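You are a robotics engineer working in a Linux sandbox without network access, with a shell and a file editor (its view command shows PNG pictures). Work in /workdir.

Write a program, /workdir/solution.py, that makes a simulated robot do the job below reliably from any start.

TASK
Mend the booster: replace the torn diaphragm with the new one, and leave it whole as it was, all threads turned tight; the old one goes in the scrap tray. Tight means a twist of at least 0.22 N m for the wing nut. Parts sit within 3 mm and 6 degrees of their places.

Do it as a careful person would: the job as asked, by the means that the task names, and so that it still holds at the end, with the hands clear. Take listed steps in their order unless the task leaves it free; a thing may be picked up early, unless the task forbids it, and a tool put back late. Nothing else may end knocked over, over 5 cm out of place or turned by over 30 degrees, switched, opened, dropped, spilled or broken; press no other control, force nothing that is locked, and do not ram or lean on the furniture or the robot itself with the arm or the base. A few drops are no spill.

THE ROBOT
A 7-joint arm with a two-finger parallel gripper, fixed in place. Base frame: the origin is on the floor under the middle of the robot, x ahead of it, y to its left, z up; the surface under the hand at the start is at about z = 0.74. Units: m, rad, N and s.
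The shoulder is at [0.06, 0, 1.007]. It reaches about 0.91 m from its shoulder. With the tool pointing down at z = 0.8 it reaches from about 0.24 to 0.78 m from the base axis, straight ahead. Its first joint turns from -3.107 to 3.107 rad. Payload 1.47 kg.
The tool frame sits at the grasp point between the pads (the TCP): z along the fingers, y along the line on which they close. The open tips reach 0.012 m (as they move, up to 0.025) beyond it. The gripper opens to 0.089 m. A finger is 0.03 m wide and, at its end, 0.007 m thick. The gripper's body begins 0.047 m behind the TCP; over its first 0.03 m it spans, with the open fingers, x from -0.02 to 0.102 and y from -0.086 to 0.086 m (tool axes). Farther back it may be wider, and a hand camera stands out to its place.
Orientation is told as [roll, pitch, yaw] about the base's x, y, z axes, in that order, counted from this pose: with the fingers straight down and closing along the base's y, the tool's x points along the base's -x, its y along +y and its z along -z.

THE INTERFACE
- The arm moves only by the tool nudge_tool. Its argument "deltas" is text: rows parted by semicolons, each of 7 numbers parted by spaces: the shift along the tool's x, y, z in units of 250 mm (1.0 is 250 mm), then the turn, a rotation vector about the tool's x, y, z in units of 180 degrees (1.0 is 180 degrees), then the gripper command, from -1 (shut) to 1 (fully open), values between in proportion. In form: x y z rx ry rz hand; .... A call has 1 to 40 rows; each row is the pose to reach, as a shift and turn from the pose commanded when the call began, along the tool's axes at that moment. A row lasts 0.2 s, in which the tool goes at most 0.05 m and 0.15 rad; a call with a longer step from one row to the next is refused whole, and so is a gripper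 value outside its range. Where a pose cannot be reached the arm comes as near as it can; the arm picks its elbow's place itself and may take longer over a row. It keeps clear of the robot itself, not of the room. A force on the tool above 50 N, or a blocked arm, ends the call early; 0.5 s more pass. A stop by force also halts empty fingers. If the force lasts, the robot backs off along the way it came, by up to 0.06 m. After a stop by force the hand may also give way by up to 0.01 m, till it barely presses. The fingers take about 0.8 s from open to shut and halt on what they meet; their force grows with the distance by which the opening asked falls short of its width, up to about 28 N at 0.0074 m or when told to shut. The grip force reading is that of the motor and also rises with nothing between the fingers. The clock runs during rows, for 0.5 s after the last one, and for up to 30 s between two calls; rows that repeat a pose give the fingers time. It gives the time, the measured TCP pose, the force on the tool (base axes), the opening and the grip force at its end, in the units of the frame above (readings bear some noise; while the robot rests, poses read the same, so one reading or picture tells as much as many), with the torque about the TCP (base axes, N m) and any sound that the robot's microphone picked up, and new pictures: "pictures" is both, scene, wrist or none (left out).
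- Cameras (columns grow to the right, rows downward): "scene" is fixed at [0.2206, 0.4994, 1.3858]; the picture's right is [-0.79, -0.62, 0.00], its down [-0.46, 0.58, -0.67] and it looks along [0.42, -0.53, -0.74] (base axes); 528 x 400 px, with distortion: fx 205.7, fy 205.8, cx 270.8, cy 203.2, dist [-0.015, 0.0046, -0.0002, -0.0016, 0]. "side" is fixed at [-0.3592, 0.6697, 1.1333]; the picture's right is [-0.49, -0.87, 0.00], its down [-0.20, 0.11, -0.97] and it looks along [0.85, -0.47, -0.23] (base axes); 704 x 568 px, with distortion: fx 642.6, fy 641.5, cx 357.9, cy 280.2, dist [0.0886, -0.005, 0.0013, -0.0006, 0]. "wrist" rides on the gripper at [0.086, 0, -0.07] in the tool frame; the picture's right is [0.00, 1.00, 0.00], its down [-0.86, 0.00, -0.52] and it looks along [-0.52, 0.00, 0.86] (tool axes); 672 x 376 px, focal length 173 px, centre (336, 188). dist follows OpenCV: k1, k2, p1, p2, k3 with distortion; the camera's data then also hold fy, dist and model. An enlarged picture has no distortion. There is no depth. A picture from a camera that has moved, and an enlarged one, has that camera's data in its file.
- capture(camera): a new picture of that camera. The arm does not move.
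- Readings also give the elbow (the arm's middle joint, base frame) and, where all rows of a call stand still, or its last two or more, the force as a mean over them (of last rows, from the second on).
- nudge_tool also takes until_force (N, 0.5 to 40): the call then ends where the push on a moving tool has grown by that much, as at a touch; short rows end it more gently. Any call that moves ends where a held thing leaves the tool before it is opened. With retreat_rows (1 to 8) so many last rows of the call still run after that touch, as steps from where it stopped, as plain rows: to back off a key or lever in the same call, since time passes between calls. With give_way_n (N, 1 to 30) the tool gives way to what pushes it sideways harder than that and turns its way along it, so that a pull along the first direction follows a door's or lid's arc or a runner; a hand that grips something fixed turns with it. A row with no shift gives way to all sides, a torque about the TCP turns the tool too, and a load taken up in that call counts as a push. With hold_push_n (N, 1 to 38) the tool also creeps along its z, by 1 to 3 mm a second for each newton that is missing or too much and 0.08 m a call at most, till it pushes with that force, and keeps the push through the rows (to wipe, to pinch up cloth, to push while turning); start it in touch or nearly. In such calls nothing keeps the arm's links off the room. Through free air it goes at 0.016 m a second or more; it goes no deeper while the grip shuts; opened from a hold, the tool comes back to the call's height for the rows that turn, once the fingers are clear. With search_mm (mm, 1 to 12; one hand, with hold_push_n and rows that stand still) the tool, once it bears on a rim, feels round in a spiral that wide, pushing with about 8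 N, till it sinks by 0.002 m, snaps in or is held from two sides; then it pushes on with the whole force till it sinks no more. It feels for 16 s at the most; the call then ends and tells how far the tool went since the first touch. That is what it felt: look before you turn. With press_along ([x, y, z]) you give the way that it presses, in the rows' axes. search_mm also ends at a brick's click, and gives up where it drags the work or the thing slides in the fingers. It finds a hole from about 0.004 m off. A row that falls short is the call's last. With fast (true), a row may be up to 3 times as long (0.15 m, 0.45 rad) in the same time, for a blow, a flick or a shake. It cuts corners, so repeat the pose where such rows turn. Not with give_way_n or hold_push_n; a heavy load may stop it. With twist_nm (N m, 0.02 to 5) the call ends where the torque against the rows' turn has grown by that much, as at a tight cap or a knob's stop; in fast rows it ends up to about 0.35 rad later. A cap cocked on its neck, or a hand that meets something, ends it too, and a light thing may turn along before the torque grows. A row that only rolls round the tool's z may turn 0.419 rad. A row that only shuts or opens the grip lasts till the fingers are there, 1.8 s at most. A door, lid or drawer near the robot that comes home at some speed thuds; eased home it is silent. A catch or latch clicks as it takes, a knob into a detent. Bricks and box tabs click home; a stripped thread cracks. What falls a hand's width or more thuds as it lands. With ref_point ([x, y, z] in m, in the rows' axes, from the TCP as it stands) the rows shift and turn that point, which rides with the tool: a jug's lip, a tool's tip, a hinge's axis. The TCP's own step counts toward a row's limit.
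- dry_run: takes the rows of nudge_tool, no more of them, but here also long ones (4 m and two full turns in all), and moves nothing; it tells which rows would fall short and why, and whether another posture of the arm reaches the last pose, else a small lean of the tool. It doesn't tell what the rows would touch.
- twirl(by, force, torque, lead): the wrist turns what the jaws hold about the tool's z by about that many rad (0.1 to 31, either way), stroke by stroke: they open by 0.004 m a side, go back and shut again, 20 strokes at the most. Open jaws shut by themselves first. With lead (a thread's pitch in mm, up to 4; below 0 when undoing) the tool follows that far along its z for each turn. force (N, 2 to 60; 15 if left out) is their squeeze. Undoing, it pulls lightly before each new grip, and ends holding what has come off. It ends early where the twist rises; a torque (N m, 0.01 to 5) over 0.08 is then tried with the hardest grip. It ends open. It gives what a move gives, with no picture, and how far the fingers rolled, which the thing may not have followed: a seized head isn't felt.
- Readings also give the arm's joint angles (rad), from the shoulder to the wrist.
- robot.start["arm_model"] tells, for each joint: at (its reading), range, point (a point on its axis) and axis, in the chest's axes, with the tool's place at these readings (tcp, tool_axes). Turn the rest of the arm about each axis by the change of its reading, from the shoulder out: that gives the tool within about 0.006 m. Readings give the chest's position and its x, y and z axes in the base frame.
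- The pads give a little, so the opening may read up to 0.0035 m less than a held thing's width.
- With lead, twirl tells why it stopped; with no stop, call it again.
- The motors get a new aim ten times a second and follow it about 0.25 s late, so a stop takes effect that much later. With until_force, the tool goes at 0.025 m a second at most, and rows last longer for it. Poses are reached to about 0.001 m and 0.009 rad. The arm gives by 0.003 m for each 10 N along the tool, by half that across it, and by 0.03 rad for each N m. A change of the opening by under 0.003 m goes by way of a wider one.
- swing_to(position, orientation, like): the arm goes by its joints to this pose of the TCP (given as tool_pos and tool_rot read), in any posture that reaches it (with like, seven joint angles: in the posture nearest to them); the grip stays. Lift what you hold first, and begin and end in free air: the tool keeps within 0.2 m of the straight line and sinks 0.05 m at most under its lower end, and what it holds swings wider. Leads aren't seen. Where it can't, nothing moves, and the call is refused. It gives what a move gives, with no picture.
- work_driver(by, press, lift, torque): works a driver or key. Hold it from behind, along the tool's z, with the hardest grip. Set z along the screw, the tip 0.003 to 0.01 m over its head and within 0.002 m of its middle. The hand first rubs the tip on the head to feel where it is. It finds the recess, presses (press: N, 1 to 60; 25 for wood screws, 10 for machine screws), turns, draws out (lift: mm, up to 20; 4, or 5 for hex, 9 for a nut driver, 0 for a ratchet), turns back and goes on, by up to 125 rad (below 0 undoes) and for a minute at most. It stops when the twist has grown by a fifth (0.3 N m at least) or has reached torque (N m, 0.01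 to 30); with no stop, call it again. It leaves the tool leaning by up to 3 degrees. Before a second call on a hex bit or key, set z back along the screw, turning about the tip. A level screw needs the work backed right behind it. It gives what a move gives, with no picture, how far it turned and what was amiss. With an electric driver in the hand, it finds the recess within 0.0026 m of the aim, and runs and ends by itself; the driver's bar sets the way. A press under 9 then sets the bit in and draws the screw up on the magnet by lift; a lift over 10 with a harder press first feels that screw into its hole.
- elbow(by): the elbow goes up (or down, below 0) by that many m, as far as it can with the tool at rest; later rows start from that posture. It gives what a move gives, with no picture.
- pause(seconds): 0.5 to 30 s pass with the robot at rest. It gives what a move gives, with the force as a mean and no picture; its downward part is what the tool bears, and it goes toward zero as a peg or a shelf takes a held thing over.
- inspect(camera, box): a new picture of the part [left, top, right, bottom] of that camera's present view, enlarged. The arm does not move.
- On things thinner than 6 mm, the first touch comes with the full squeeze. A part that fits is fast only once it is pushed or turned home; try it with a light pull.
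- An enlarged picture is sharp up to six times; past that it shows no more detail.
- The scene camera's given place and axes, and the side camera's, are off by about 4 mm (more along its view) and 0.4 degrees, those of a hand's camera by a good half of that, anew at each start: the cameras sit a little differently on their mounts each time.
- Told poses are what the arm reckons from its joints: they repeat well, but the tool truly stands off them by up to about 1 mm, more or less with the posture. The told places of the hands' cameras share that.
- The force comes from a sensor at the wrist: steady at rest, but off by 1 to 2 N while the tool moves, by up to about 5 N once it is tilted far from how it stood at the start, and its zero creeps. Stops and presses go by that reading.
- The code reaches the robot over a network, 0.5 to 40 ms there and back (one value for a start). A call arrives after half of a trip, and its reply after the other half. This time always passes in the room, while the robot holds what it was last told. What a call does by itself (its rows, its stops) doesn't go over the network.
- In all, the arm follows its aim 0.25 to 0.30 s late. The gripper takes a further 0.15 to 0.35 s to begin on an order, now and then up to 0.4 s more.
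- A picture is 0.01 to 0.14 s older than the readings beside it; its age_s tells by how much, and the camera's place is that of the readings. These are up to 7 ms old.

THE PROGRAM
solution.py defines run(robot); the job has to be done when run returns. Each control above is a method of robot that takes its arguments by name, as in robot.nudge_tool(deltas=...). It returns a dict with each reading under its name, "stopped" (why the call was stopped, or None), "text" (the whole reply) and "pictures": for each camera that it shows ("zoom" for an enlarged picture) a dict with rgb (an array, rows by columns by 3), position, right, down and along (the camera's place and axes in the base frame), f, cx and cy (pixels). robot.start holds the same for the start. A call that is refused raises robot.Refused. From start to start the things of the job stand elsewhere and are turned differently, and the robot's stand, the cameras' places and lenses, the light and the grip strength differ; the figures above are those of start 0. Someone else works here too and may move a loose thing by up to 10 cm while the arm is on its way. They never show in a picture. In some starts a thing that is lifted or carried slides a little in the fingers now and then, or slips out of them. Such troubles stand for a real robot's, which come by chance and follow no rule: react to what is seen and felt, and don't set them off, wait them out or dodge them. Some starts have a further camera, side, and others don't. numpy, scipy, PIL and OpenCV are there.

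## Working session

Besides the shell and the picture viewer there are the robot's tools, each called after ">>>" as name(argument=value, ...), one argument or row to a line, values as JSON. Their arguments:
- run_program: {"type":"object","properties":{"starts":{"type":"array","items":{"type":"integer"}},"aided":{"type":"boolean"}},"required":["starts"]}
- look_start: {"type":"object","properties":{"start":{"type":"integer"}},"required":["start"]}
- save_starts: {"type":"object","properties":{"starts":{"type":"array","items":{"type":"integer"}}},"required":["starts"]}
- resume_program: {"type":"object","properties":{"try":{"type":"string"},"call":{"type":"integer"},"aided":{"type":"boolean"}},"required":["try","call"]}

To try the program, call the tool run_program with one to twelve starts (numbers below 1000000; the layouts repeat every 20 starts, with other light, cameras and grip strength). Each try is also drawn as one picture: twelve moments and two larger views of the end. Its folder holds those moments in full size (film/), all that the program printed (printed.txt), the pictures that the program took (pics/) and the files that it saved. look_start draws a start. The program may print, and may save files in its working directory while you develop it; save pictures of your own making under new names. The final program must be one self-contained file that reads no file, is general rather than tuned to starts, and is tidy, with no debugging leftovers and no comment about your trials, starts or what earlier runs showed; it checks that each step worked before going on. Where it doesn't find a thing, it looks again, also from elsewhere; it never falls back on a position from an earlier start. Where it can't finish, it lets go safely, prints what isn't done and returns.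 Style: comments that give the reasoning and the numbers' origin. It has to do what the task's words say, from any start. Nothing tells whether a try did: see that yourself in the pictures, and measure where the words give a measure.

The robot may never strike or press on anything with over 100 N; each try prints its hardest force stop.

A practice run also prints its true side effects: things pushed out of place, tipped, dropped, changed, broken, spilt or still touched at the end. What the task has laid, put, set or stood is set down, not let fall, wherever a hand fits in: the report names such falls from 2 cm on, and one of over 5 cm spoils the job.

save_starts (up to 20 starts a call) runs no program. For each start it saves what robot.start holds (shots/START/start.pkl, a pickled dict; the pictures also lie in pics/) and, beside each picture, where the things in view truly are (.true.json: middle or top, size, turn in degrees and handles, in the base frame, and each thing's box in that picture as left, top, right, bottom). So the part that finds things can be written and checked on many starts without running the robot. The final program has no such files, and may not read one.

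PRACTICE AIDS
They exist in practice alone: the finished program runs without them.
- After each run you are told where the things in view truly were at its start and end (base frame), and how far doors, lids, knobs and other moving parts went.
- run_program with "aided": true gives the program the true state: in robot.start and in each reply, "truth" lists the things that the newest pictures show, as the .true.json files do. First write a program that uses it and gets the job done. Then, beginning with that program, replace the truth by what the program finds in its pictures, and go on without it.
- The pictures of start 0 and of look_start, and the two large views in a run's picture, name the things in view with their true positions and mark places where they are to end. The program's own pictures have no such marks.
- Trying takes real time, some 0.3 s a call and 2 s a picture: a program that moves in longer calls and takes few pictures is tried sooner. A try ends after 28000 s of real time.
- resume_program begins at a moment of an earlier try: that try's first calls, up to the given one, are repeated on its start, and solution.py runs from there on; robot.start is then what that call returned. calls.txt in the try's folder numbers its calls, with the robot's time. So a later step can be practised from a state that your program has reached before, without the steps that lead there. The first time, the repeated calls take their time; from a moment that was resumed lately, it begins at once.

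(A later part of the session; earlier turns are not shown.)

View /workdir/v/scene.png

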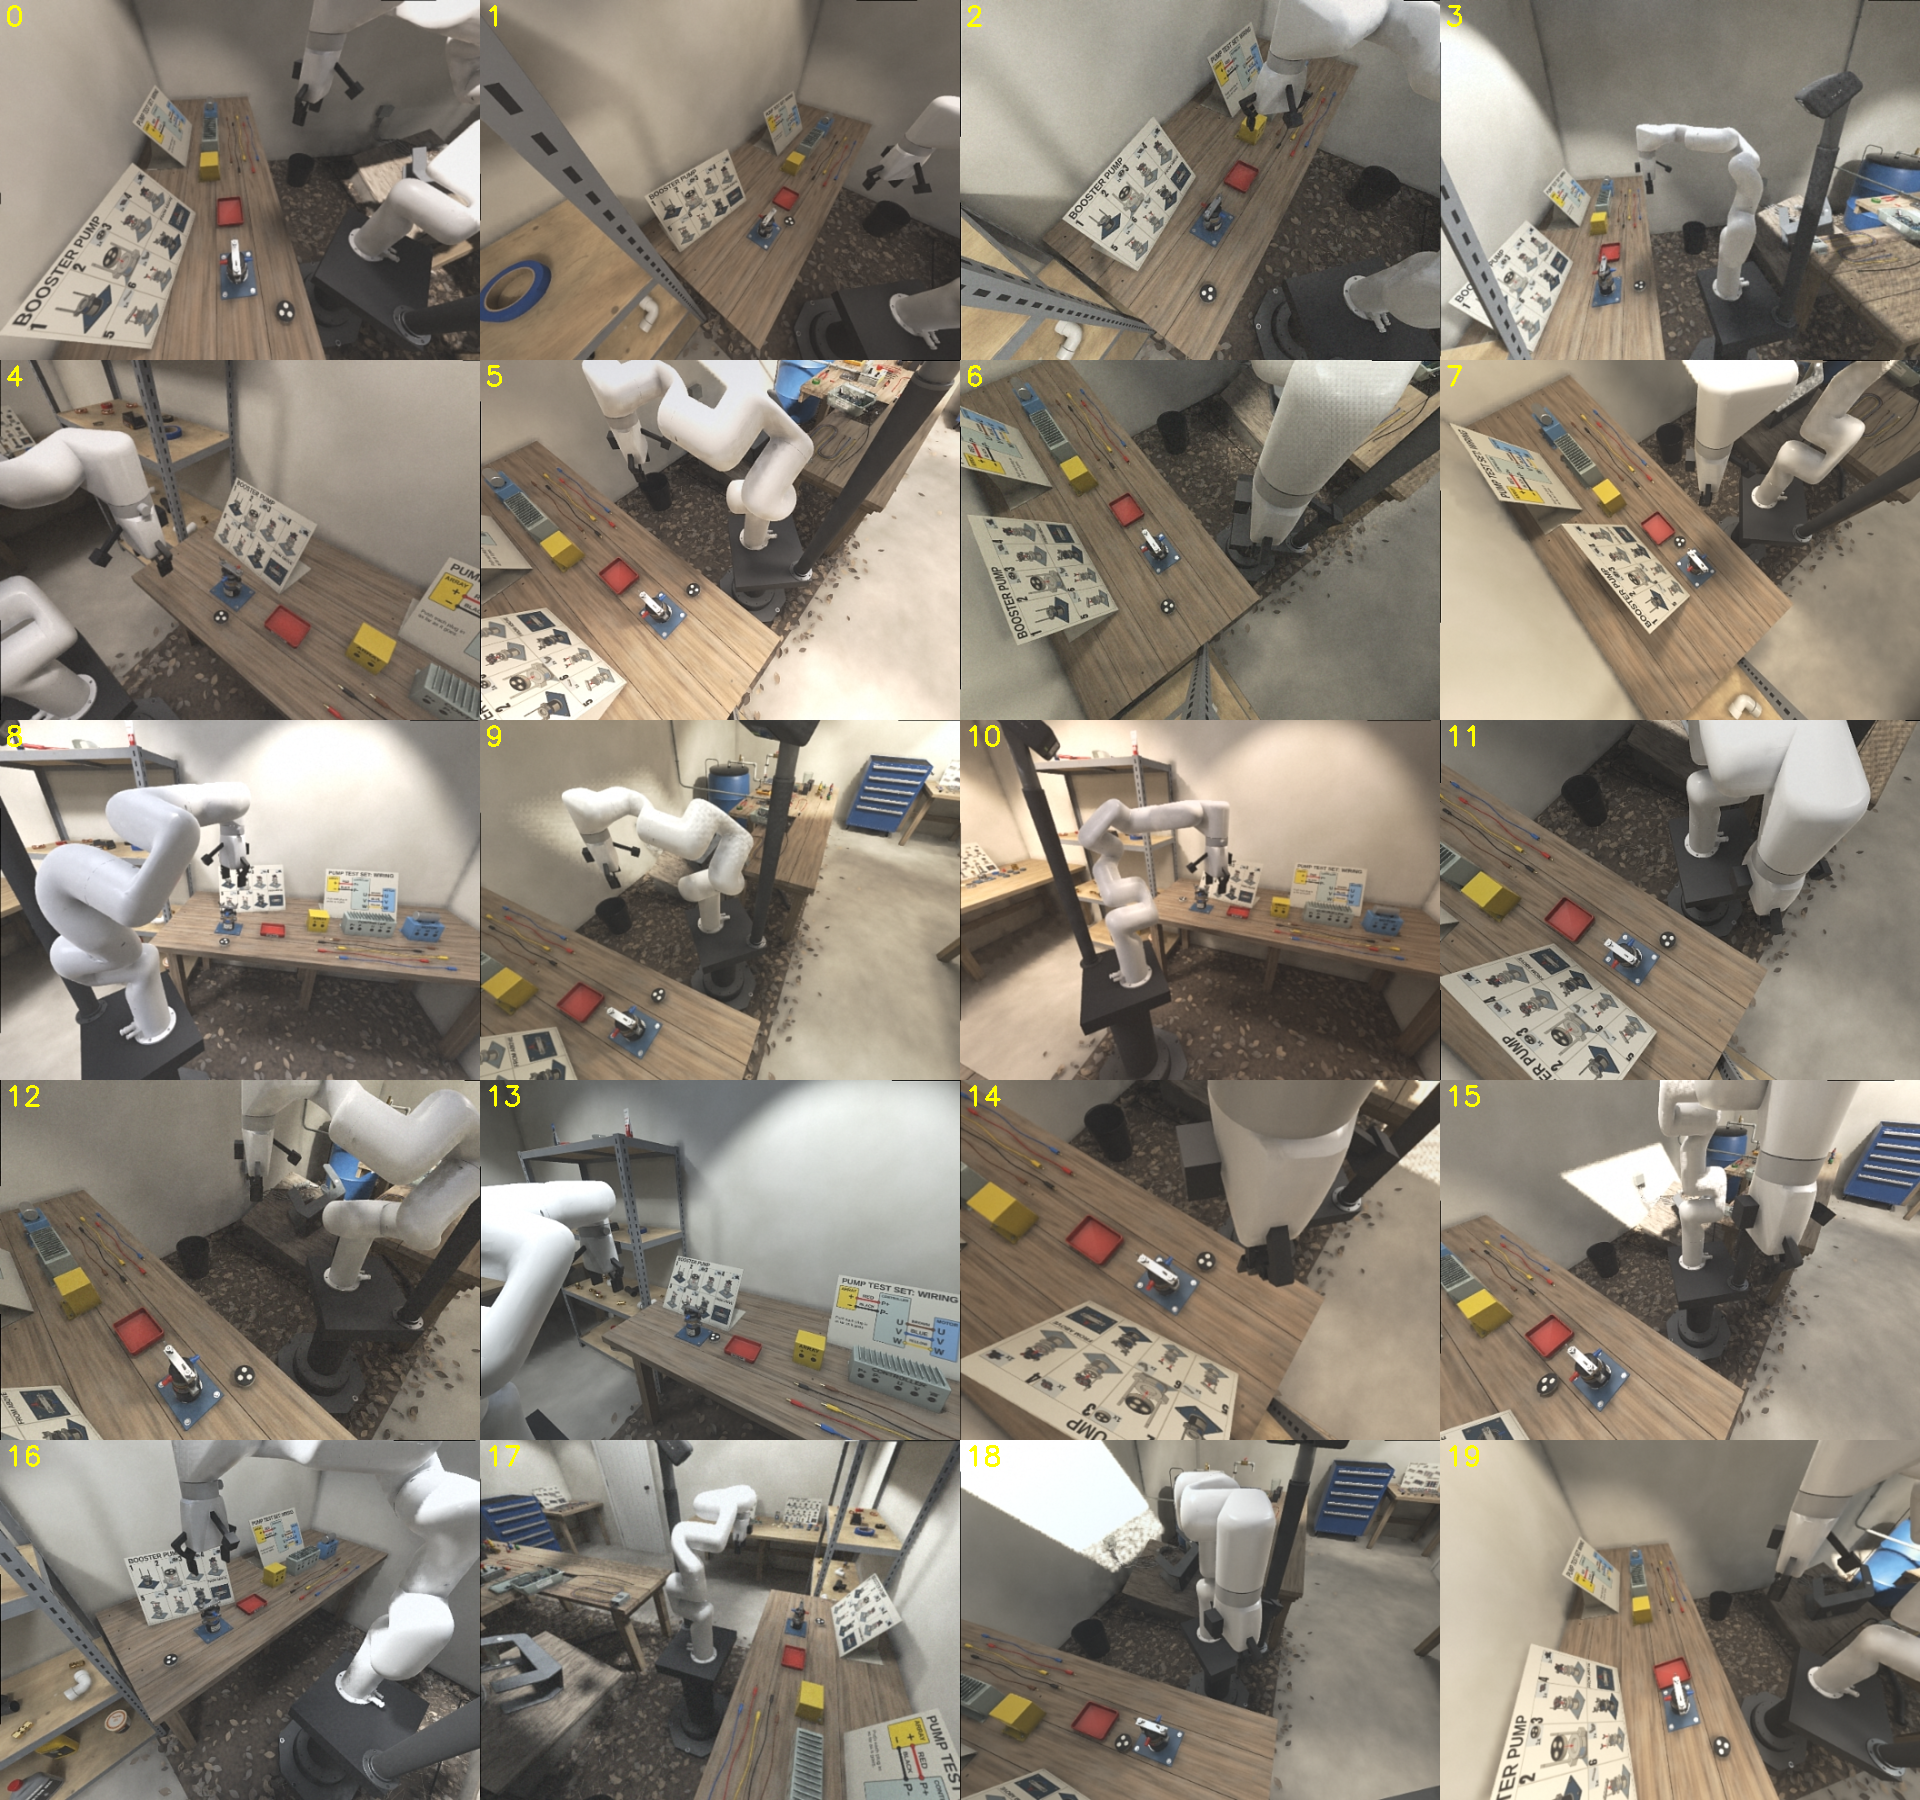

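View /workdir/v/side.png

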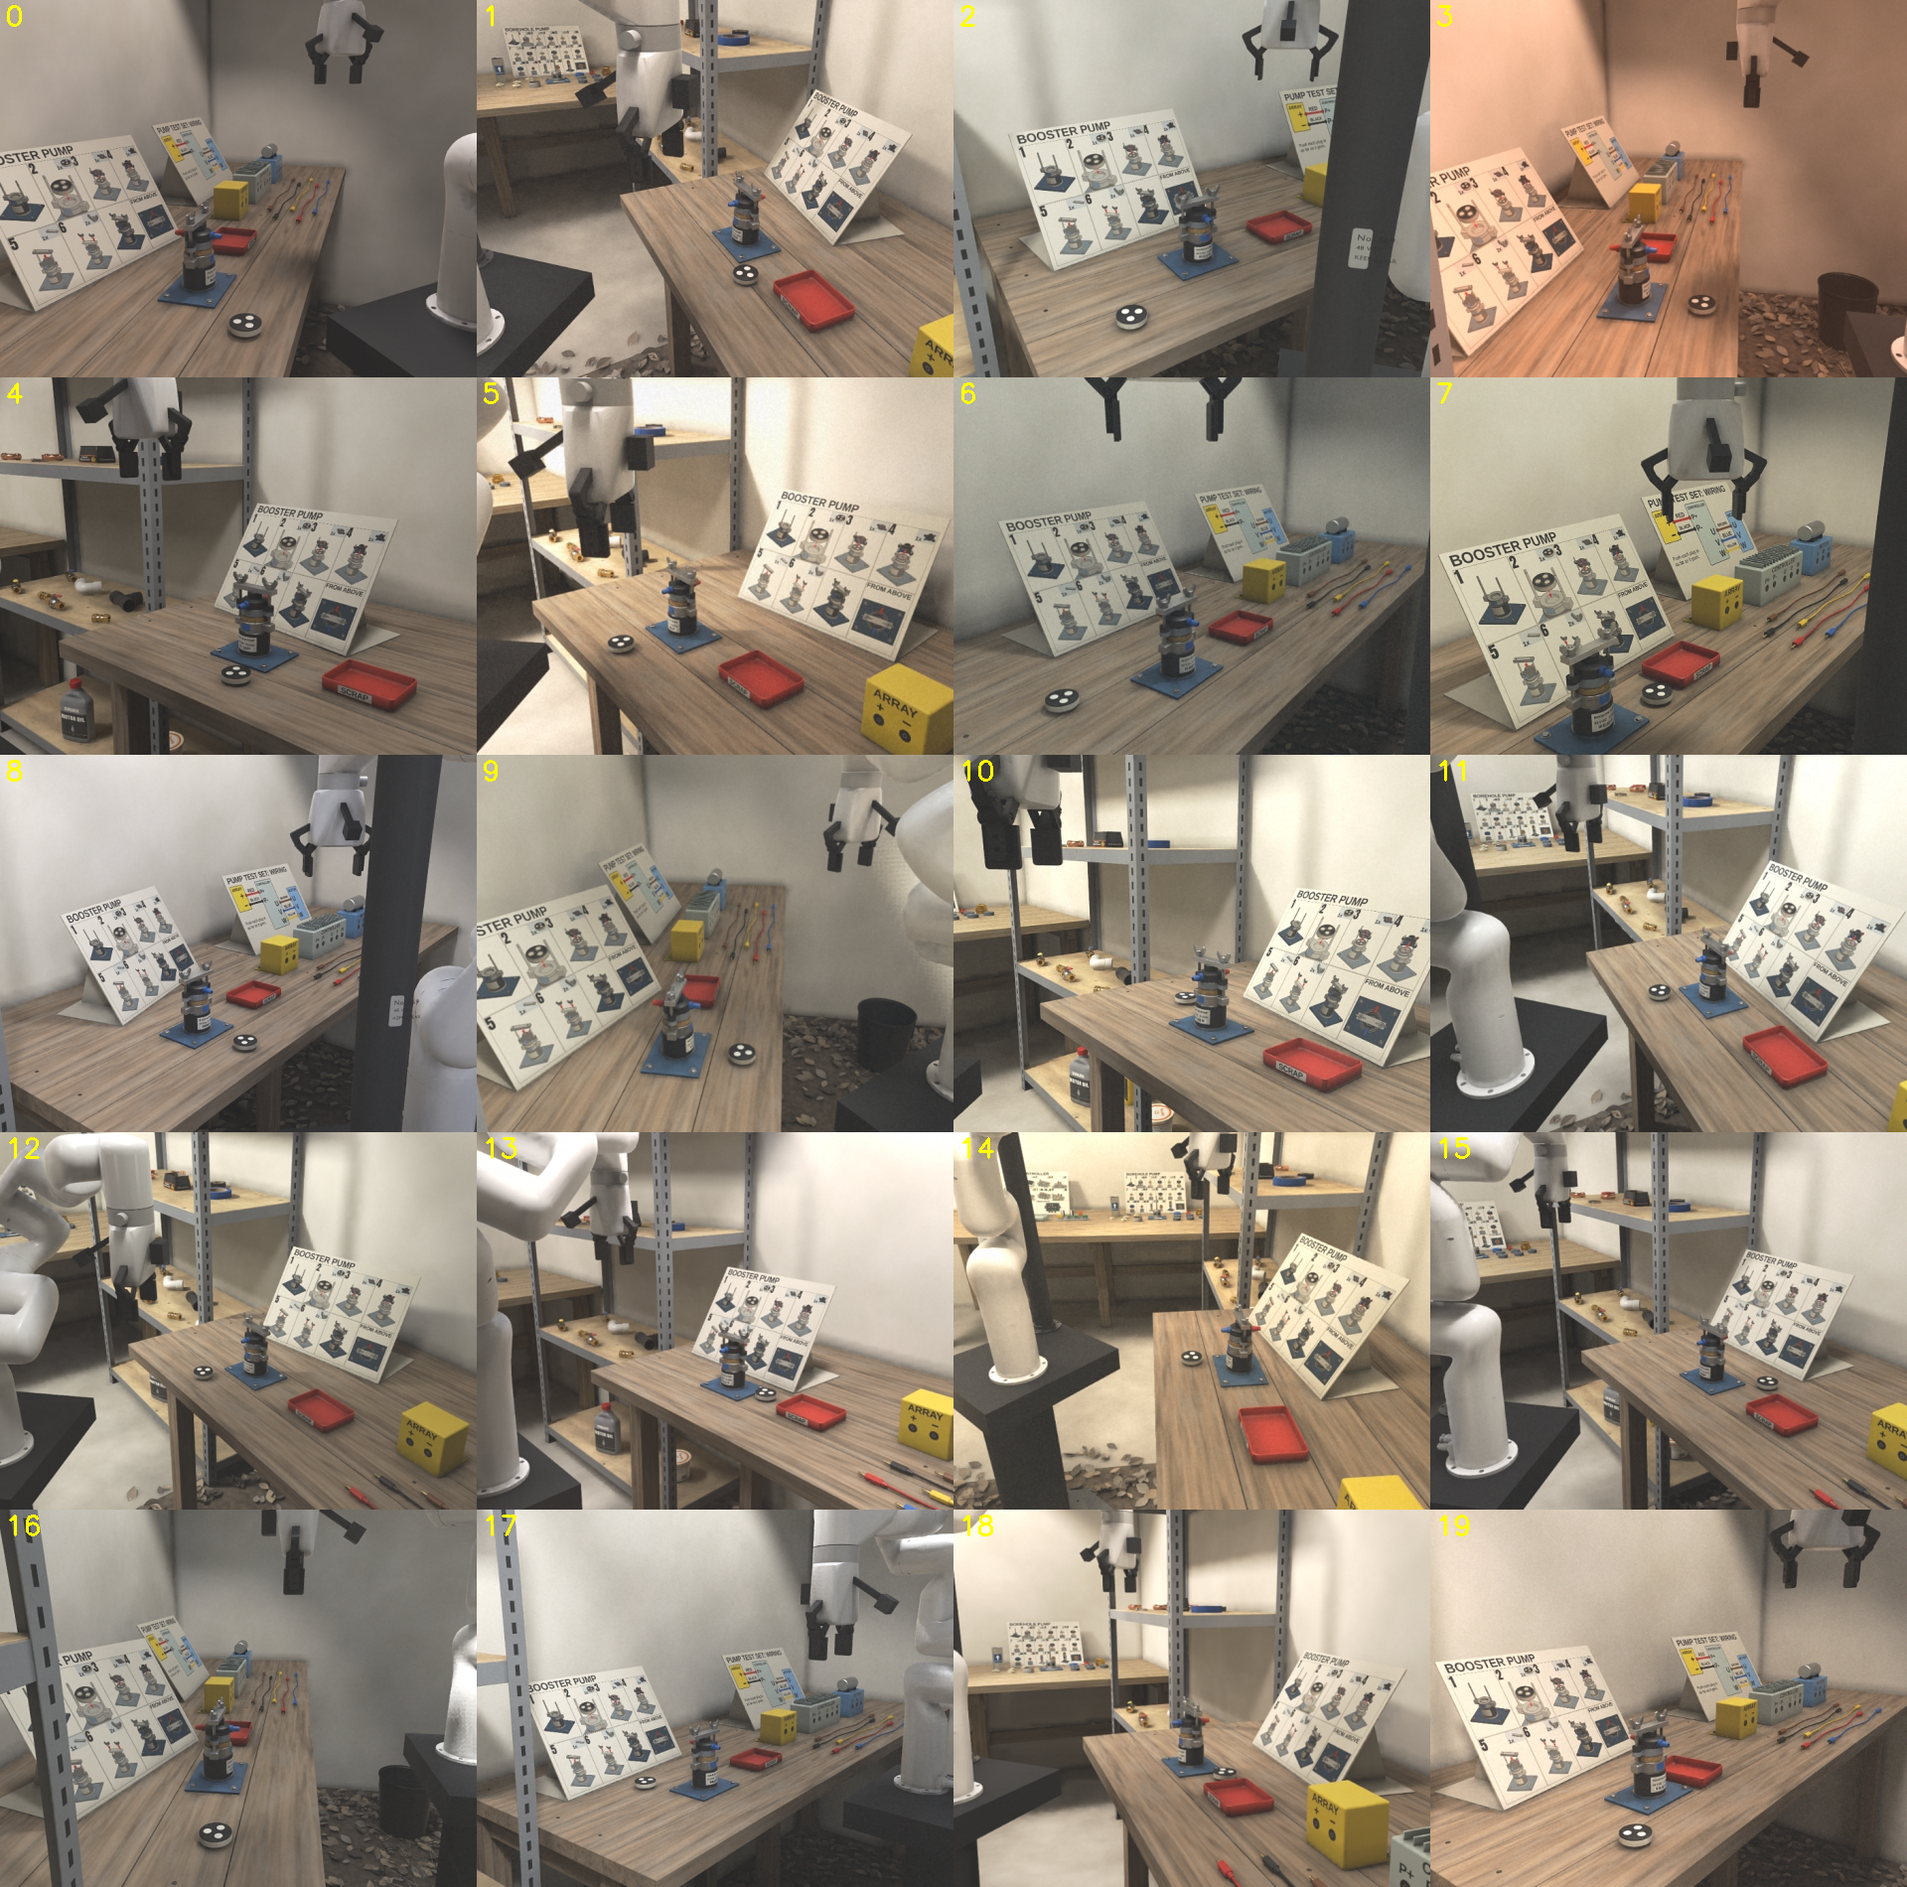

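```bash
mkdir -p /workdir/dev; cd /workdir; cat > dev/lib0.py <<'EOF'
import numpy as np, cv2, pickle, json
from scipy.spatial.transform import Rotation as Rot
R0=np.diag([-1.,1,-1])
def rmat(rpy): return Rot.from_euler('xyz',rpy).as_matrix()@R0
def down(yaw,pitch=0.0):
    return Rot.from_euler('z',yaw).as_matrix()@Rot.from_euler('y',pitch).as_matrix()@R0
class Arm:
    def __init__(s,robot):
        s.r=robot; s.last=robot.start; s.g=1.0
        s.p=np.array(robot.start['tool_pos']); s.R=rmat(robot.start['tool_rot'])
    def upd(s,rep):
        s.last=rep; return rep
    def meas(s): return np.array(s.last['tool_pos']), rmat(s.last['tool_rot'])
    def rows(s,p,R,g,step=0.045,rstep=0.14,hold=0):
        d=s.R.T@(np.array(p)-s.p); rv=Rot.from_matrix(s.R.T@R).as_rotvec()
        n=int(max(1,np.ceil(np.linalg.norm(d)/step),np.ceil(np.linalg.norm(rv)/rstep)))
        rows=[list(d*k/n/0.25)+list(rv*k/n/np.pi)+[g] for k in range(1,n+1)]
        rows+=rows[-1:]*hold
        return ';'.join(' '.join('%.6f'%v for v in r) for r in rows)
    def go(s,p=None,R=None,g=None,step=0.045,rstep=0.14,hold=0,**kw):
        p=s.p if p is None else np.array(p,float); R=s.R if R is None else R; g=s.g if g is None else g
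        rep=s.r.nudge_tool(deltas=s.rows(p,R,g,step,rstep,hold),**kw); s.upd(rep); s.g=g
        if rep['stopped'] or 'hold_push_n' in kw or 'give_way_n' in kw: s.p,s.R=s.meas()
        else: s.p,s.R=p,R
        return rep
    def say(s,tag=''):
        print('##',tag,s.last['text'].replace('\n',' | '))
def proj(pic,P):
    d=np.atleast_2d(P)-pic['position']; z=d@pic['along']
    return np.stack([pic['cx']+pic['f']*(d@pic['right'])/z,pic['cy']+pic.get('fy',pic['f'])*(d@pic['down'])/z],-1)
def zoom_at(robot,pic,P,half,cam='wrist'):
    u,v=proj(pic,P)[0]; H,W=pic['rgb'].shape[:2]
    b=[int(max(0,u-half)),int(max(0,v-half)),int(min(W,u+half)),int(min(H,v+half))]
    return robot.inspect(camera=cam,box=b)
def truth(rep,name): return [t for t in rep['truth'] if t['name']==name]
EOF
cat > dev/e1.py <<'EOF'
def run(robot):
    a=Arm(robot)
    print(type(robot.start['truth']), str(robot.start['truth'])[:600])
    r=robot.inspect(camera='side',box=[0,200,260,470]); print(r['text']); print({k:(v if k!='rgb' else v.shape) for k,v in r['pictures']['zoom'].items()})
    r=robot.inspect(camera='side',box=[220,290,400,470])
    C=np.array([0.364,0.364,0.86]); n=np.pi/4
    for yaw,pitch,dist in [(n,0,0.12),(n,-0.54,0.12),(n,0.6,0.1),(n-np.pi/2,0.6,0.1)]:
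        R=down(yaw,-pitch)
        look=R@np.array([-0.52,0,0.86]); cam=C-look*(dist+0.12)
        p=cam-R@np.array([0.086,0,-0.07])
        a.go([a.p[0],a.p[1],max(a.p[2],1.05)])
        a.go([p[0],p[1],max(1.05,p[2])],R)
        r=a.go(p,R,pictures='wrist'); a.say()
        r=zoom_at(robot,r['pictures']['wrist'],C,70)
        print({k:(v if k!='rgb' else v.shape) for k,v in r['pictures']['zoom'].items()})
EOF
cat dev/lib0.py dev/e1.py > solution.py
```

```text
(no output)
```

>>> run_program(
  starts=[0],
  aided=true,
)

```text
start 0: the program ran to its end; ended at 21 s after 18 calls; force stops 0; side effects: none; picture: runs/002_start0/film.png
truly, at the start (base frame, m): diaphragm middle [0.189, 0.36, 0.749], turned 89.0 degrees; valve plate middle [0.364, 0.364, 0.837], turned -45.0 degrees; pump head middle [0.364, 0.364, 0.86], turned -45.0 degrees; clamp bar middle [0.364, 0.364, 0.881], turned -45.0 degrees; wing nut middle [0.339, 0.39, 0.897], turned -45.0 degrees; wing nut middle [0.39, 0.339, 0.897], turned -45.0 degrees; torn diaphragm middle [0.364, 0.364, 0.821], turned -45.0 degrees; scrap top [0.541, 0.202, 0.744], turned -45.0 degrees
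truly, at the end (base frame, m): diaphragm middle [0.189, 0.36, 0.749], turned 89.0 degrees; valve plate middle [0.364, 0.364, 0.837], turned -45.0 degrees; pump head middle [0.364, 0.364, 0.86], turned -45.0 degrees; clamp bar middle [0.364, 0.364, 0.881], turned -45.0 degrees; wing nut middle [0.339, 0.39, 0.897], turned -45.0 degrees; wing nut middle [0.39, 0.339, 0.897], turned -45.0 degrees; torn diaphragm middle [0.364, 0.364, 0.821], turned -45.0 degrees; scrap top [0.541, 0.202, 0.744], turned -45.0 degrees; leaflet middle [0.613, 0.52, 0.873], turned -57.0 degrees; scrap tray middle [0.541, 0.202, 0.752], turned -45.0 degrees
6.109, -0.873] | chest position: [-0.0, 0.0001, 1.0069] | chest axes: [[1.0, 0.0, 0.0], [0.0, 1.0, 0.0], [0.0, 0.0, 1.0]]
{'position': array([0.2767, 0.2768, 1.0666]), 'right': array([-0.7071,  0.7071, -0.003 ]), 'down': array([0.604 , 0.606 , 0.5175]), 'along': array([ 0.3678,  0.3642, -0.8556]), 'f': 464.6, 'cx': 336.0, 'cy': 190.7, 'age_s': 0.114, 'rgb': (376, 672, 3)}
##  time: 9.3 | tool_pos: [0.3908, 0.3904, 0.997] | tool_rot: [0.0, 0.541, 0.785] | force: [0.9, 0.7, 0.1] | wrist_torque: [-0.08, 0.1, -0.03] | opening: 0.0888 | finger_force: 0.0 | joint angles: [0.721, 0.689, 0.234, 0.981, -0.075, 2.021, -2.998] | elbow: [0.2218, 0.158, 1.201] | joints allow a turn about the tool's z of: [6.283, -0.175] | chest position: [-0.0, 0.0001, 1.0069] | chest axes: [[1.0, 0.0, 0.0], [0.0, 1.0, 0.0], [0.0, 0.0, 1.0]]
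{'position': array([0.3646, 0.3652, 1.1015]), 'right': array([-7.083e-01,  7.059e-01,  3.000e-04]), 'down': array([0.7059, 0.7083, 0.0029]), 'along': array([ 0.0018,  0.0022, -1.    ]), 'f': 464.6, 'cx': 338.7, 'cy': 193.4, 'age_s': 0.131, 'rgb': (376, 672, 3)}
##  time: 14.0 | tool_pos: [0.3, 0.2994, 0.9423] | tool_rot: [0.0, -0.602, 0.787] | force: [-0.8, -0.5, 0.0] | wrist_torque: [0.06, -0.1, 0.0] | opening: 0.0888 | finger_force: 0.1 | joint angles: [0.948, -0.6, -0.089, 2.904, -0.374, 0.25, -2.735] | elbow: [-0.0071, -0.1021, 1.2781] | joints allow a turn about the tool's z of: [4.712, -0.873] | chest position: [-0.0, 0.0001, 1.0069] | chest axes: [[1.0, 0.0, 0.0], [0.0, 1.0, 0.0], [0.0, 0.0, 1.0]]
{'position': array([0.2221, 0.222 , 0.9518]), 'right': array([-0.7085,  0.7057,  0.0015]), 'down': array([0.2923, 0.2916, 0.9108]), 'along': array([ 0.6422,  0.6458, -0.4129]), 'f': 464.6, 'cx': 338.7, 'cy': 190.7, 'age_s': 0.117, 'rgb': (376, 672, 3)}
##  time: 20.9 | tool_pos: [0.3004, 0.4286, 0.9418] | tool_rot: [-0.002, -0.602, -0.784] | force: [0.5, 0.2, 0.7] | wrist_torque: [0.0, 0.11, -0.05] | opening: 0.0888 | finger_force: 0.1 | joint angles: [0.703, 0.386, 0.703, 1.749, -0.719, 1.531, -0.749] | elbow: [0.151, 0.121, 1.2631] | joints allow a turn about the tool's z of: [3.84, -2.443] | chest position: [-0.0, 0.0001, 1.0069] | chest axes: [[1.0, 0.0, 0.0], [0.0, 1.0, 0.0], [0.0, 0.0, 1.0]]
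{'position': array([0.2224, 0.5073, 0.9515]), 'right': array([ 0.7056,  0.7086, -0.0011]), 'down': array([ 0.2938, -0.2913,  0.9104]), 'along': array([ 0.6447, -0.6428, -0.4137]), 'f': 464.6, 'cx': 341.4, 'cy': 188.0, 'age_s': 0.13, 'rgb': (376, 672, 3)}
```

```bash
cd /workdir; ls -R runs/002_start0; cat runs/002_start0/printed.txt | cut -c1-700; cat runs/002_start0/calls.txt | cut -c1-200
cat > dev/mos.py <<'EOF'
import sys,cv2,numpy as np
out=sys.argv[1]; cols=int(sys.argv[2]); w=int(sys.argv[3]); fs=sys.argv[4:]
ims=[]
for f in fs:
    im=cv2.imread(f); h=int(im.shape[0]*w/im.shape[1]); im=cv2.resize(im,(w,h),interpolation=cv2.INTER_AREA if w<im.shape[1] else cv2.INTER_CUBIC)
    cv2.putText(im,'/'.join(f.split('/')[-3::2])[:-4],(3,14),0,0.45,(0,255,255),1); ims.append(im)
H=max(i.shape[0] for i in ims)
ims=[cv2.copyMakeBorder(i,0,H-i.shape[0],0,0,0) for i in ims]
while len(ims)%cols: ims.append(np.zeros_like(ims[0]))
cv2.imwrite(out,np.vstack([np.hstack(ims[i:i+cols]) for i in range(0,len(ims),cols)]))
EOF
python3 dev/mos.py v/a.png 2 800 runs/002_start0/pics/*zoom*.png
```

```text
runs/002_start0:
calls.txt
film
film.png
pics
printed.txt
solution.py

runs/002_start0/film:
00_0s.png
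01_0s.png
02_8s.png
03_8s.png
04_8s.png
05_13s.png
06_13s.png
07_19s.png
08_19s.png
09_19s.png
10_21s.png
11_21s.png

runs/002_start0/pics:
000_scene.json
000_scene.png
000_side.json
000_side.png
000_wrist.json
000_wrist.png
001_zoom.json
001_zoom.png
002_zoom.json
002_zoom.png
005_wrist.json
005_wrist.png
006_zoom.json
006_zoom.png
010_wrist.json
010_wrist.png
011_zoom.json
011_zoom.png
015_wrist.json
015_wrist.png
016_zoom.json
016_zoom.png
020_wrist.json
020_wrist.png
021_zoom.json
021_zoom.png
<class 'list'> [{'name': 'diaphragm', 'centre': [0.189, 0.36, 0.749], 'size': [0.052, 0.052, 0.018], 'yaw': 89.0, 'tilt': 0, 'foot_top_z': [0.74, 0.758]}, {'name': 'valve plate', 'centre': [0.364, 0.364, 0.837], 'size': [0.089, 0.052, 0.014], 'yaw': -45.0, 'tilt': 0, 'foot_top_z': [0.83, 0.844]}, {'name': 'pump head', 'centre': [0.364, 0.364, 0.86], 'size': [0.089, 0.092, 0.032], 'yaw': -45.0, 'tilt': 0, 'foot_top_z': [0.844, 0.876]}, {'name': 'clamp bar', 'centre': [0.364, 0.364, 0.881], 'size': [0.094, 0.02, 0.01], 'yaw': -45.0, 'tilt': 0, 'foot_top_z': [0.876, 0.886]}, {'name': 'wing nut', 'centre': [0.33
2.12 times; it has an f, cx and cy of its own
{'position': array([-0.3592,  0.6697,  1.1333]), 'right': array([-0.4873, -0.8732,  0.    ]), 'down': array([-0.2041,  0.1139, -0.9723]), 'along': array([ 0.8491, -0.4738, -0.2337]), 'f': 1364.9, 'cx': 748.7, 'cy': 170.1, 'age_s': 0.127, 'rgb': (570, 704, 3)}
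##  time: 4.0 | tool_pos: [0.3375, 0.3365, 0.9961] | tool_rot: [-0.003, 0.0, 0.785] | force: [0.1, -0.2, 0.1] | wrist_torque: [0.04, 0.01, 0.0] | opening: 0.0888 | finger_force: 0.1 | joint angles: [1.625, -0.173, -0.696, 2.098, -0.124, 1.18, -2.944] | elbow: [0.0939, -0.0089, 1.3028] | joints allow a turn about the tool's z of: [6.109, -0.873] | chest position: [-0.0, 0.0001, 1.0069] | chest axes: [[1.0, 0.0, 0.0], [0.0, 1.0, 0.0], [0.0, 0.0, 1.0]]
{'position': array([0.2767, 0.2768, 1.0666]), 'right': array([-0.7071,  0.7071, -0.003 ]), 'down': array([0.604 , 0.606 , 0.5175]), 'along': array([ 0.3678,  0.3642, -0.8556]), 'f': 464.6, 'cx': 336.0, 'cy': 190.7, 'age_s': 0.114, 'rgb': (376, 672, 3)}
##  time: 9.3 | tool_pos: [0.3908, 0.3904, 0.997] | tool_rot: [0.0, 0.541, 0.785] | force: [0.9, 0.7, 0.1] | wrist_torque: [-0.08, 0.1, -0.03] | opening: 0.0888 | finger_force: 0.0 | joint angles: [0.721, 0.689, 0.234, 0.981, -0.075, 2.021, -2.998] | elbow: [0.2218, 0.158, 1.201] | joints allow a turn about the tool's z of: [6.283, -0.175] | chest position: [-0.0, 0.0001, 1.0069] | chest axes: [[1.0, 0.0, 0.0], [0.0, 1.0, 0.0], [0.0, 0.0, 1.0]]
{'position': array([0.3646, 0.3652, 1.1015]), 'right': array([-7.083e-01,  7.059e-01,  3.000e-04]), 'down': array([0.7059, 0.7083, 0.0029]), 'along': array([ 0.0018,  0.0022, -1.    ]), 'f': 464.6, 'cx': 338.7, 'cy': 193.4, 'age_s': 0.131, 'rgb': (376, 672, 3)}
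##  time: 14.0 | tool_pos: [0.3, 0.2994, 0.9423] | tool_rot: [0.0, -0.602, 0.787] | force: [-0.8, -0.5, 0.0] | wrist_torque: [0.06, -0.1, 0.0] | opening: 0.0888 | finger_force: 0.1 | joint angles: [0.948, -0.6, -0.089, 2.904, -0.374, 0.25, -2.735] | elbow: [-0.0071, -0.1021, 1.2781] | joints allow a turn about the tool's z of: [4.712, -0.873] | chest position: [-0.0, 0.0001, 1.0069] | chest axes: [[1.0, 0.0, 0.0], [0.0, 1.0, 0.0], [0.0, 0.0, 1.0]]
{'position': array([0.2221, 0.222 , 0.9518]), 'right': array([-0.7085,  0.7057,  0.0015]), 'down': array([0.2923, 0.2916, 0.9108]), 'along': array([ 0.6422,  0.6458, -0.4129]), 'f': 464.6, 'cx': 338.7, 'cy': 190.7, 'age_s': 0.117, 'rgb': (376, 672, 3)}
##  time: 20.9 | tool_pos: [0.3004, 0.4286, 0.9418] | tool_rot: [-0.002, -0.602, -0.784] | force: [0.5, 0.2, 0.7] | wrist_torque: [0.0, 0.11, -0.05] | opening: 0.0888 | finger_force: 0.1 | joint angles: [0.703, 0.386, 0.703, 1.749, -0.719, 1.531, -0.749] | elbow: [0.151, 0.121, 1.2631] | joints allow a turn about the tool's z of: [3.84, -2.443] | chest position: [-0.0, 0.0001, 1.0069] | chest axes: [[1.0, 0.0, 0.0], [0.0, 1.0, 0.0], [0.0, 0.0, 1.0]]
{'position': array([0.2224, 0.5073, 0.9515]), 'right': array([ 0.7056,  0.7086, -0.0011]), 'down': array([ 0.2938, -0.2913,  0.9104]), 'along': array([ 0.6447, -0.6428, -0.4137]), 'f': 464.6, 'cx': 341.4, 'cy': 188.0, 'age_s': 0.13, 'rgb': (376, 672, 3)}
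1 0.1 s inspect
2 0.1 s inspect
3 0.9 s nudge_tool
4 3.0 s nudge_tool
5 4.0 s nudge_tool
6 4.0 s inspect
7 5.0 s nudge_tool
8 7.6 s nudge_tool
9 9.3 s nudge_tool
10 9.4 s inspect
11 10.5 s nudge_tool
12 12.9 s nudge_tool
13 14.0 s nudge_tool
14 14.1 s inspect
15 16.0 s nudge_tool
16 19.0 s nudge_tool
17 20.9 s nudge_tool
18 21.0 s inspect
```

View /workdir/v/a.png

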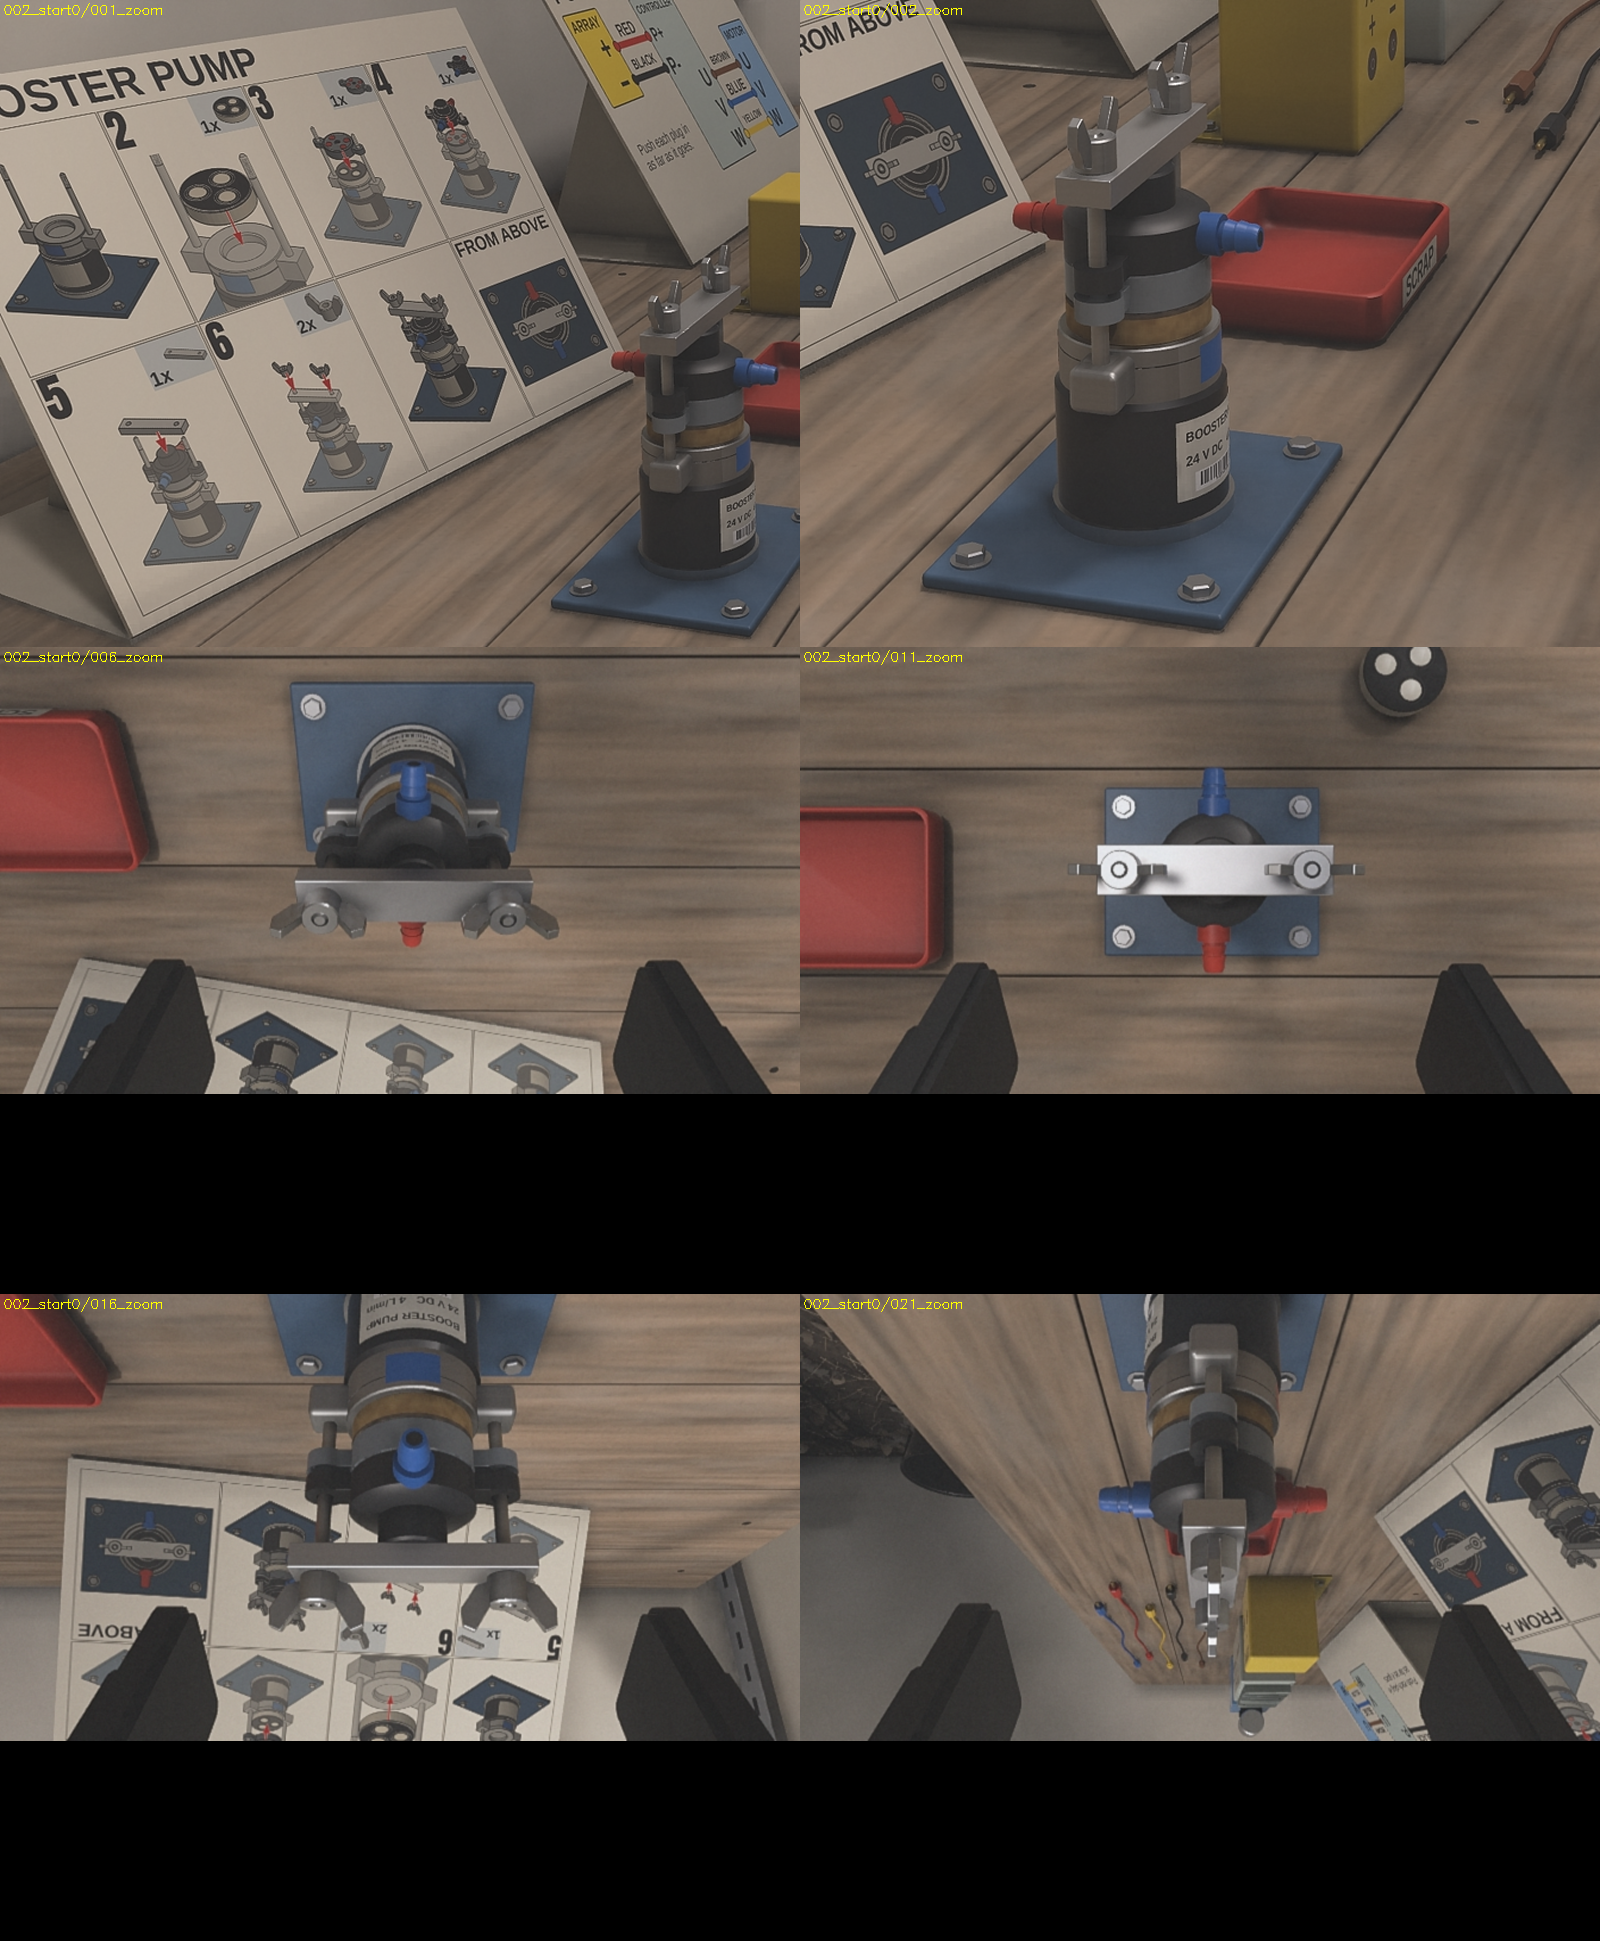

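```bash
cd /workdir; cat > dev/e2.py <<'EOF'
def G(w): return float(np.clip(w/0.0888*2-1,-1,1))
def nuts(rep): return [(t['centre'],t['yaw'],t['tilt']) for t in truth(rep,'wing nut')]
def run(robot):
    a=Arm(robot)
    C=np.array([0.3642,0.3642,0.86]); psi=-np.pi/4; u=np.array([np.cos(psi),np.sin(psi),0])
    N=C-0.036*u
    R=down(psi)
    a.go([N[0],N[1],1.05],R,g=G(0.045))
    r=a.go([N[0],N[1],0.9135],R,hold=2,pictures='wrist'); a.say('down')
    zoom_at(robot,r['pictures']['wrist'],[N[0],N[1],0.897],50)
    r=a.go(g=-1,hold=3,pictures='wrist'); a.say('shut')
    zoom_at(robot,r['pictures']['wrist'],[N[0],N[1],0.897],50)
    r=robot.inspect(camera='side',box=[220,240,400,400]); print(nuts(r))
    for k in range(3):
        a.upd(robot.twirl(by=-6.28,force=30,lead=-1.0)); a.say('twirl')
        r=robot.inspect(camera='side',box=[220,240,400,400]); print(nuts(r))
EOF
cat dev/lib0.py dev/e2.py > solution.py
```

```text
(no output)
```

>>> run_program(
  starts=[0],
  aided=true,
)

```text
start 0: the program ran to its end; ended at 112 s after 12 calls; force stops 0; side effects: none; picture: runs/003_start0/film.png
truly, at the start (base frame, m): diaphragm middle [0.189, 0.36, 0.749], turned 89.0 degrees; valve plate middle [0.364, 0.364, 0.837], turned -45.0 degrees; pump head middle [0.364, 0.364, 0.86], turned -45.0 degrees; clamp bar middle [0.364, 0.364, 0.881], turned -45.0 degrees; wing nut middle [0.339, 0.39, 0.897], turned -45.0 degrees; wing nut middle [0.39, 0.339, 0.897], turned -45.0 degrees; torn diaphragm middle [0.364, 0.364, 0.821], turned -45.0 degrees; scrap top [0.541, 0.202, 0.744], turned -45.0 degrees
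truly, at the end (base frame, m): diaphragm middle [0.189, 0.36, 0.749], turned 89.0 degrees; valve plate middle [0.364, 0.364, 0.837], turned -45.0 degrees; pump head middle [0.364, 0.364, 0.86], turned -45.0 degrees; clamp bar middle [0.364, 0.363, 0.881], turned -45.0 degrees; wing nut middle [0.339, 0.39, 0.897], turned 149.0 degrees; wing nut middle [0.39, 0.339, 0.897], turned -45.0 degrees; torn diaphragm middle [0.364, 0.364, 0.821], turned -45.0 degrees; scrap top [0.541, 0.202, 0.744], turned -45.0 degrees; leaflet middle [0.613, 0.52, 0.873], turned -57.0 degrees; scrap tray middle [0.541, 0.202, 0.752], turned -45.0 degrees
angles: [1.213, 0.093, -0.271, 2.098, 0.031, 0.955, -1.431] | elbow: [0.1, 0.067, 1.2939] | joints allow a turn about the tool's z of: [4.538, -1.571] | chest position: [-0.0, 0.0001, 1.0069] | chest axes: [[1.0, 0.0, 0.0], [0.0, 1.0, 0.0], [0.0, 0.0, 1.0]]
## shut time: 6.3 | tool_pos: [0.339, 0.389, 0.9129] | tool_rot: [0.0, 0.002, -0.785] | force: [-1.0, -0.8, 0.0] | mean force: [-0.38, -0.36, 0.06] | wrist_torque: [-0.03, 0.01, 0.0] | opening: 0.0147 | finger_force: 27.9 | joint angles: [1.213, 0.091, -0.271, 2.098, 0.031, 0.955, -1.431] | elbow: [0.1, 0.067, 1.2939] | joints allow a turn about the tool's z of: [4.538, -1.571] | chest position: [-0.0, 0.0001, 1.0069] | chest axes: [[1.0, 0.0, 0.0], [0.0, 1.0, 0.0], [0.0, 0.0, 1.0]]
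[([0.339, 0.39, 0.897], -45.0, 0), ([0.39, 0.339, 0.897], -45.0, 0)]
## twirl time: 51.7 | tool_pos: [0.338, 0.3896, 0.9131] | tool_rot: [0.003, -0.005, 2.302] | force: [0.0, -0.2, 0.0] | mean force: [-0.33, -0.09, -0.14] | wrist_torque: [0.04, 0.0, -0.01] | opening: 0.0432 | finger_force: 0.1 | joint angles: [1.115, 0.093, -0.171, 2.094, 0.026, 0.958, 1.77] | elbow: [0.103, 0.067, 1.294] | chest position: [-0.0, 0.0001, 1.0069] | chest axes: [[1.0, 0.0, 0.0], [0.0, 1.0, 0.0], [0.0, 0.0, 1.0]] | fingers rolled: -1.274 | strokes: 4 | stopped: it turns too hard, or the strokes slip, at about 0.45 N m
[([0.339, 0.39, 0.897], -30.0, 0), ([0.39, 0.339, 0.897], -45.0, 0)]
## twirl time: 77.3 | tool_pos: [0.3374, 0.3906, 0.9139] | tool_rot: [-0.009, 0.004, -0.85] | force: [0.1, -0.1, 0.4] | mean force: [0.12, -0.22, 0.25] | wrist_torque: [0.02, 0.01, 0.0] | opening: 0.0225 | finger_force: 0.0 | joint angles: [0.791, 0.096, 0.164, 2.086, -0.012, 0.969, -1.33] | elbow: [0.1099, 0.0622, 1.294] | chest position: [-0.0, 0.0001, 1.0069] | chest axes: [[1.0, 0.0, 0.0], [0.0, 1.0, 0.0], [0.0, 0.0, 1.0]] | fingers rolled: -6.283 | strokes: 3
[([0.339, 0.39, 0.897], 149.0, 0), ([0.39, 0.339, 0.897], -45.0, 0)]
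## twirl time: 111.7 | tool_pos: [0.3383, 0.3897, 0.9148] | tool_rot: [-0.016, 0.002, -0.853] | force: [0.1, 0.1, -0.1] | mean force: [0.01, -0.03, 0.02] | wrist_torque: [-0.01, 0.02, 0.0] | opening: 0.0225 | finger_force: 0.1 | joint angles: [0.632, 0.103, 0.326, 2.079, -0.033, 0.981, -1.314] | elbow: [0.114, 0.0598, 1.293] | chest position: [-0.0, 0.0001, 1.0069] | chest axes: [[1.0, 0.0, 0.0], [0.0, 1.0, 0.0], [0.0, 0.0, 1.0]] | fingers rolled: -6.283 | strokes: 3
[([0.339, 0.39, 0.897], 149.0, 0), ([0.39, 0.339, 0.897], -45.0, 0)]
```

```bash
cd /workdir; head -c 900 runs/003_start0/printed.txt; python3 dev/mos.py v/a.png 3 600 runs/003_start0/pics/*zoom*.png
```

```text
## down time: 4.1 | tool_pos: [0.3392, 0.3894, 0.913] | tool_rot: [0.002, 0.002, -0.785] | force: [0.0, 0.1, 0.0] | mean force: [0.14, 0.26, -0.53] | wrist_torque: [-0.01, -0.01, 0.0] | opening: 0.0453 | finger_force: 0.0 | joint angles: [1.213, 0.093, -0.271, 2.098, 0.031, 0.955, -1.431] | elbow: [0.1, 0.067, 1.2939] | joints allow a turn about the tool's z of: [4.538, -1.571] | chest position: [-0.0, 0.0001, 1.0069] | chest axes: [[1.0, 0.0, 0.0], [0.0, 1.0, 0.0], [0.0, 0.0, 1.0]]
## shut time: 6.3 | tool_pos: [0.339, 0.389, 0.9129] | tool_rot: [0.0, 0.002, -0.785] | force: [-1.0, -0.8, 0.0] | mean force: [-0.38, -0.36, 0.06] | wrist_torque: [-0.03, 0.01, 0.0] | opening: 0.0147 | finger_force: 27.9 | joint angles: [1.213, 0.091, -0.271, 2.098, 0.031, 0.955, -1.431] | elbow: [0.1, 0.067, 1.2939] | joints allow a turn about the tool's z of: [4.538, -1.571] | chest position: [-0.0, 0.0001
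```

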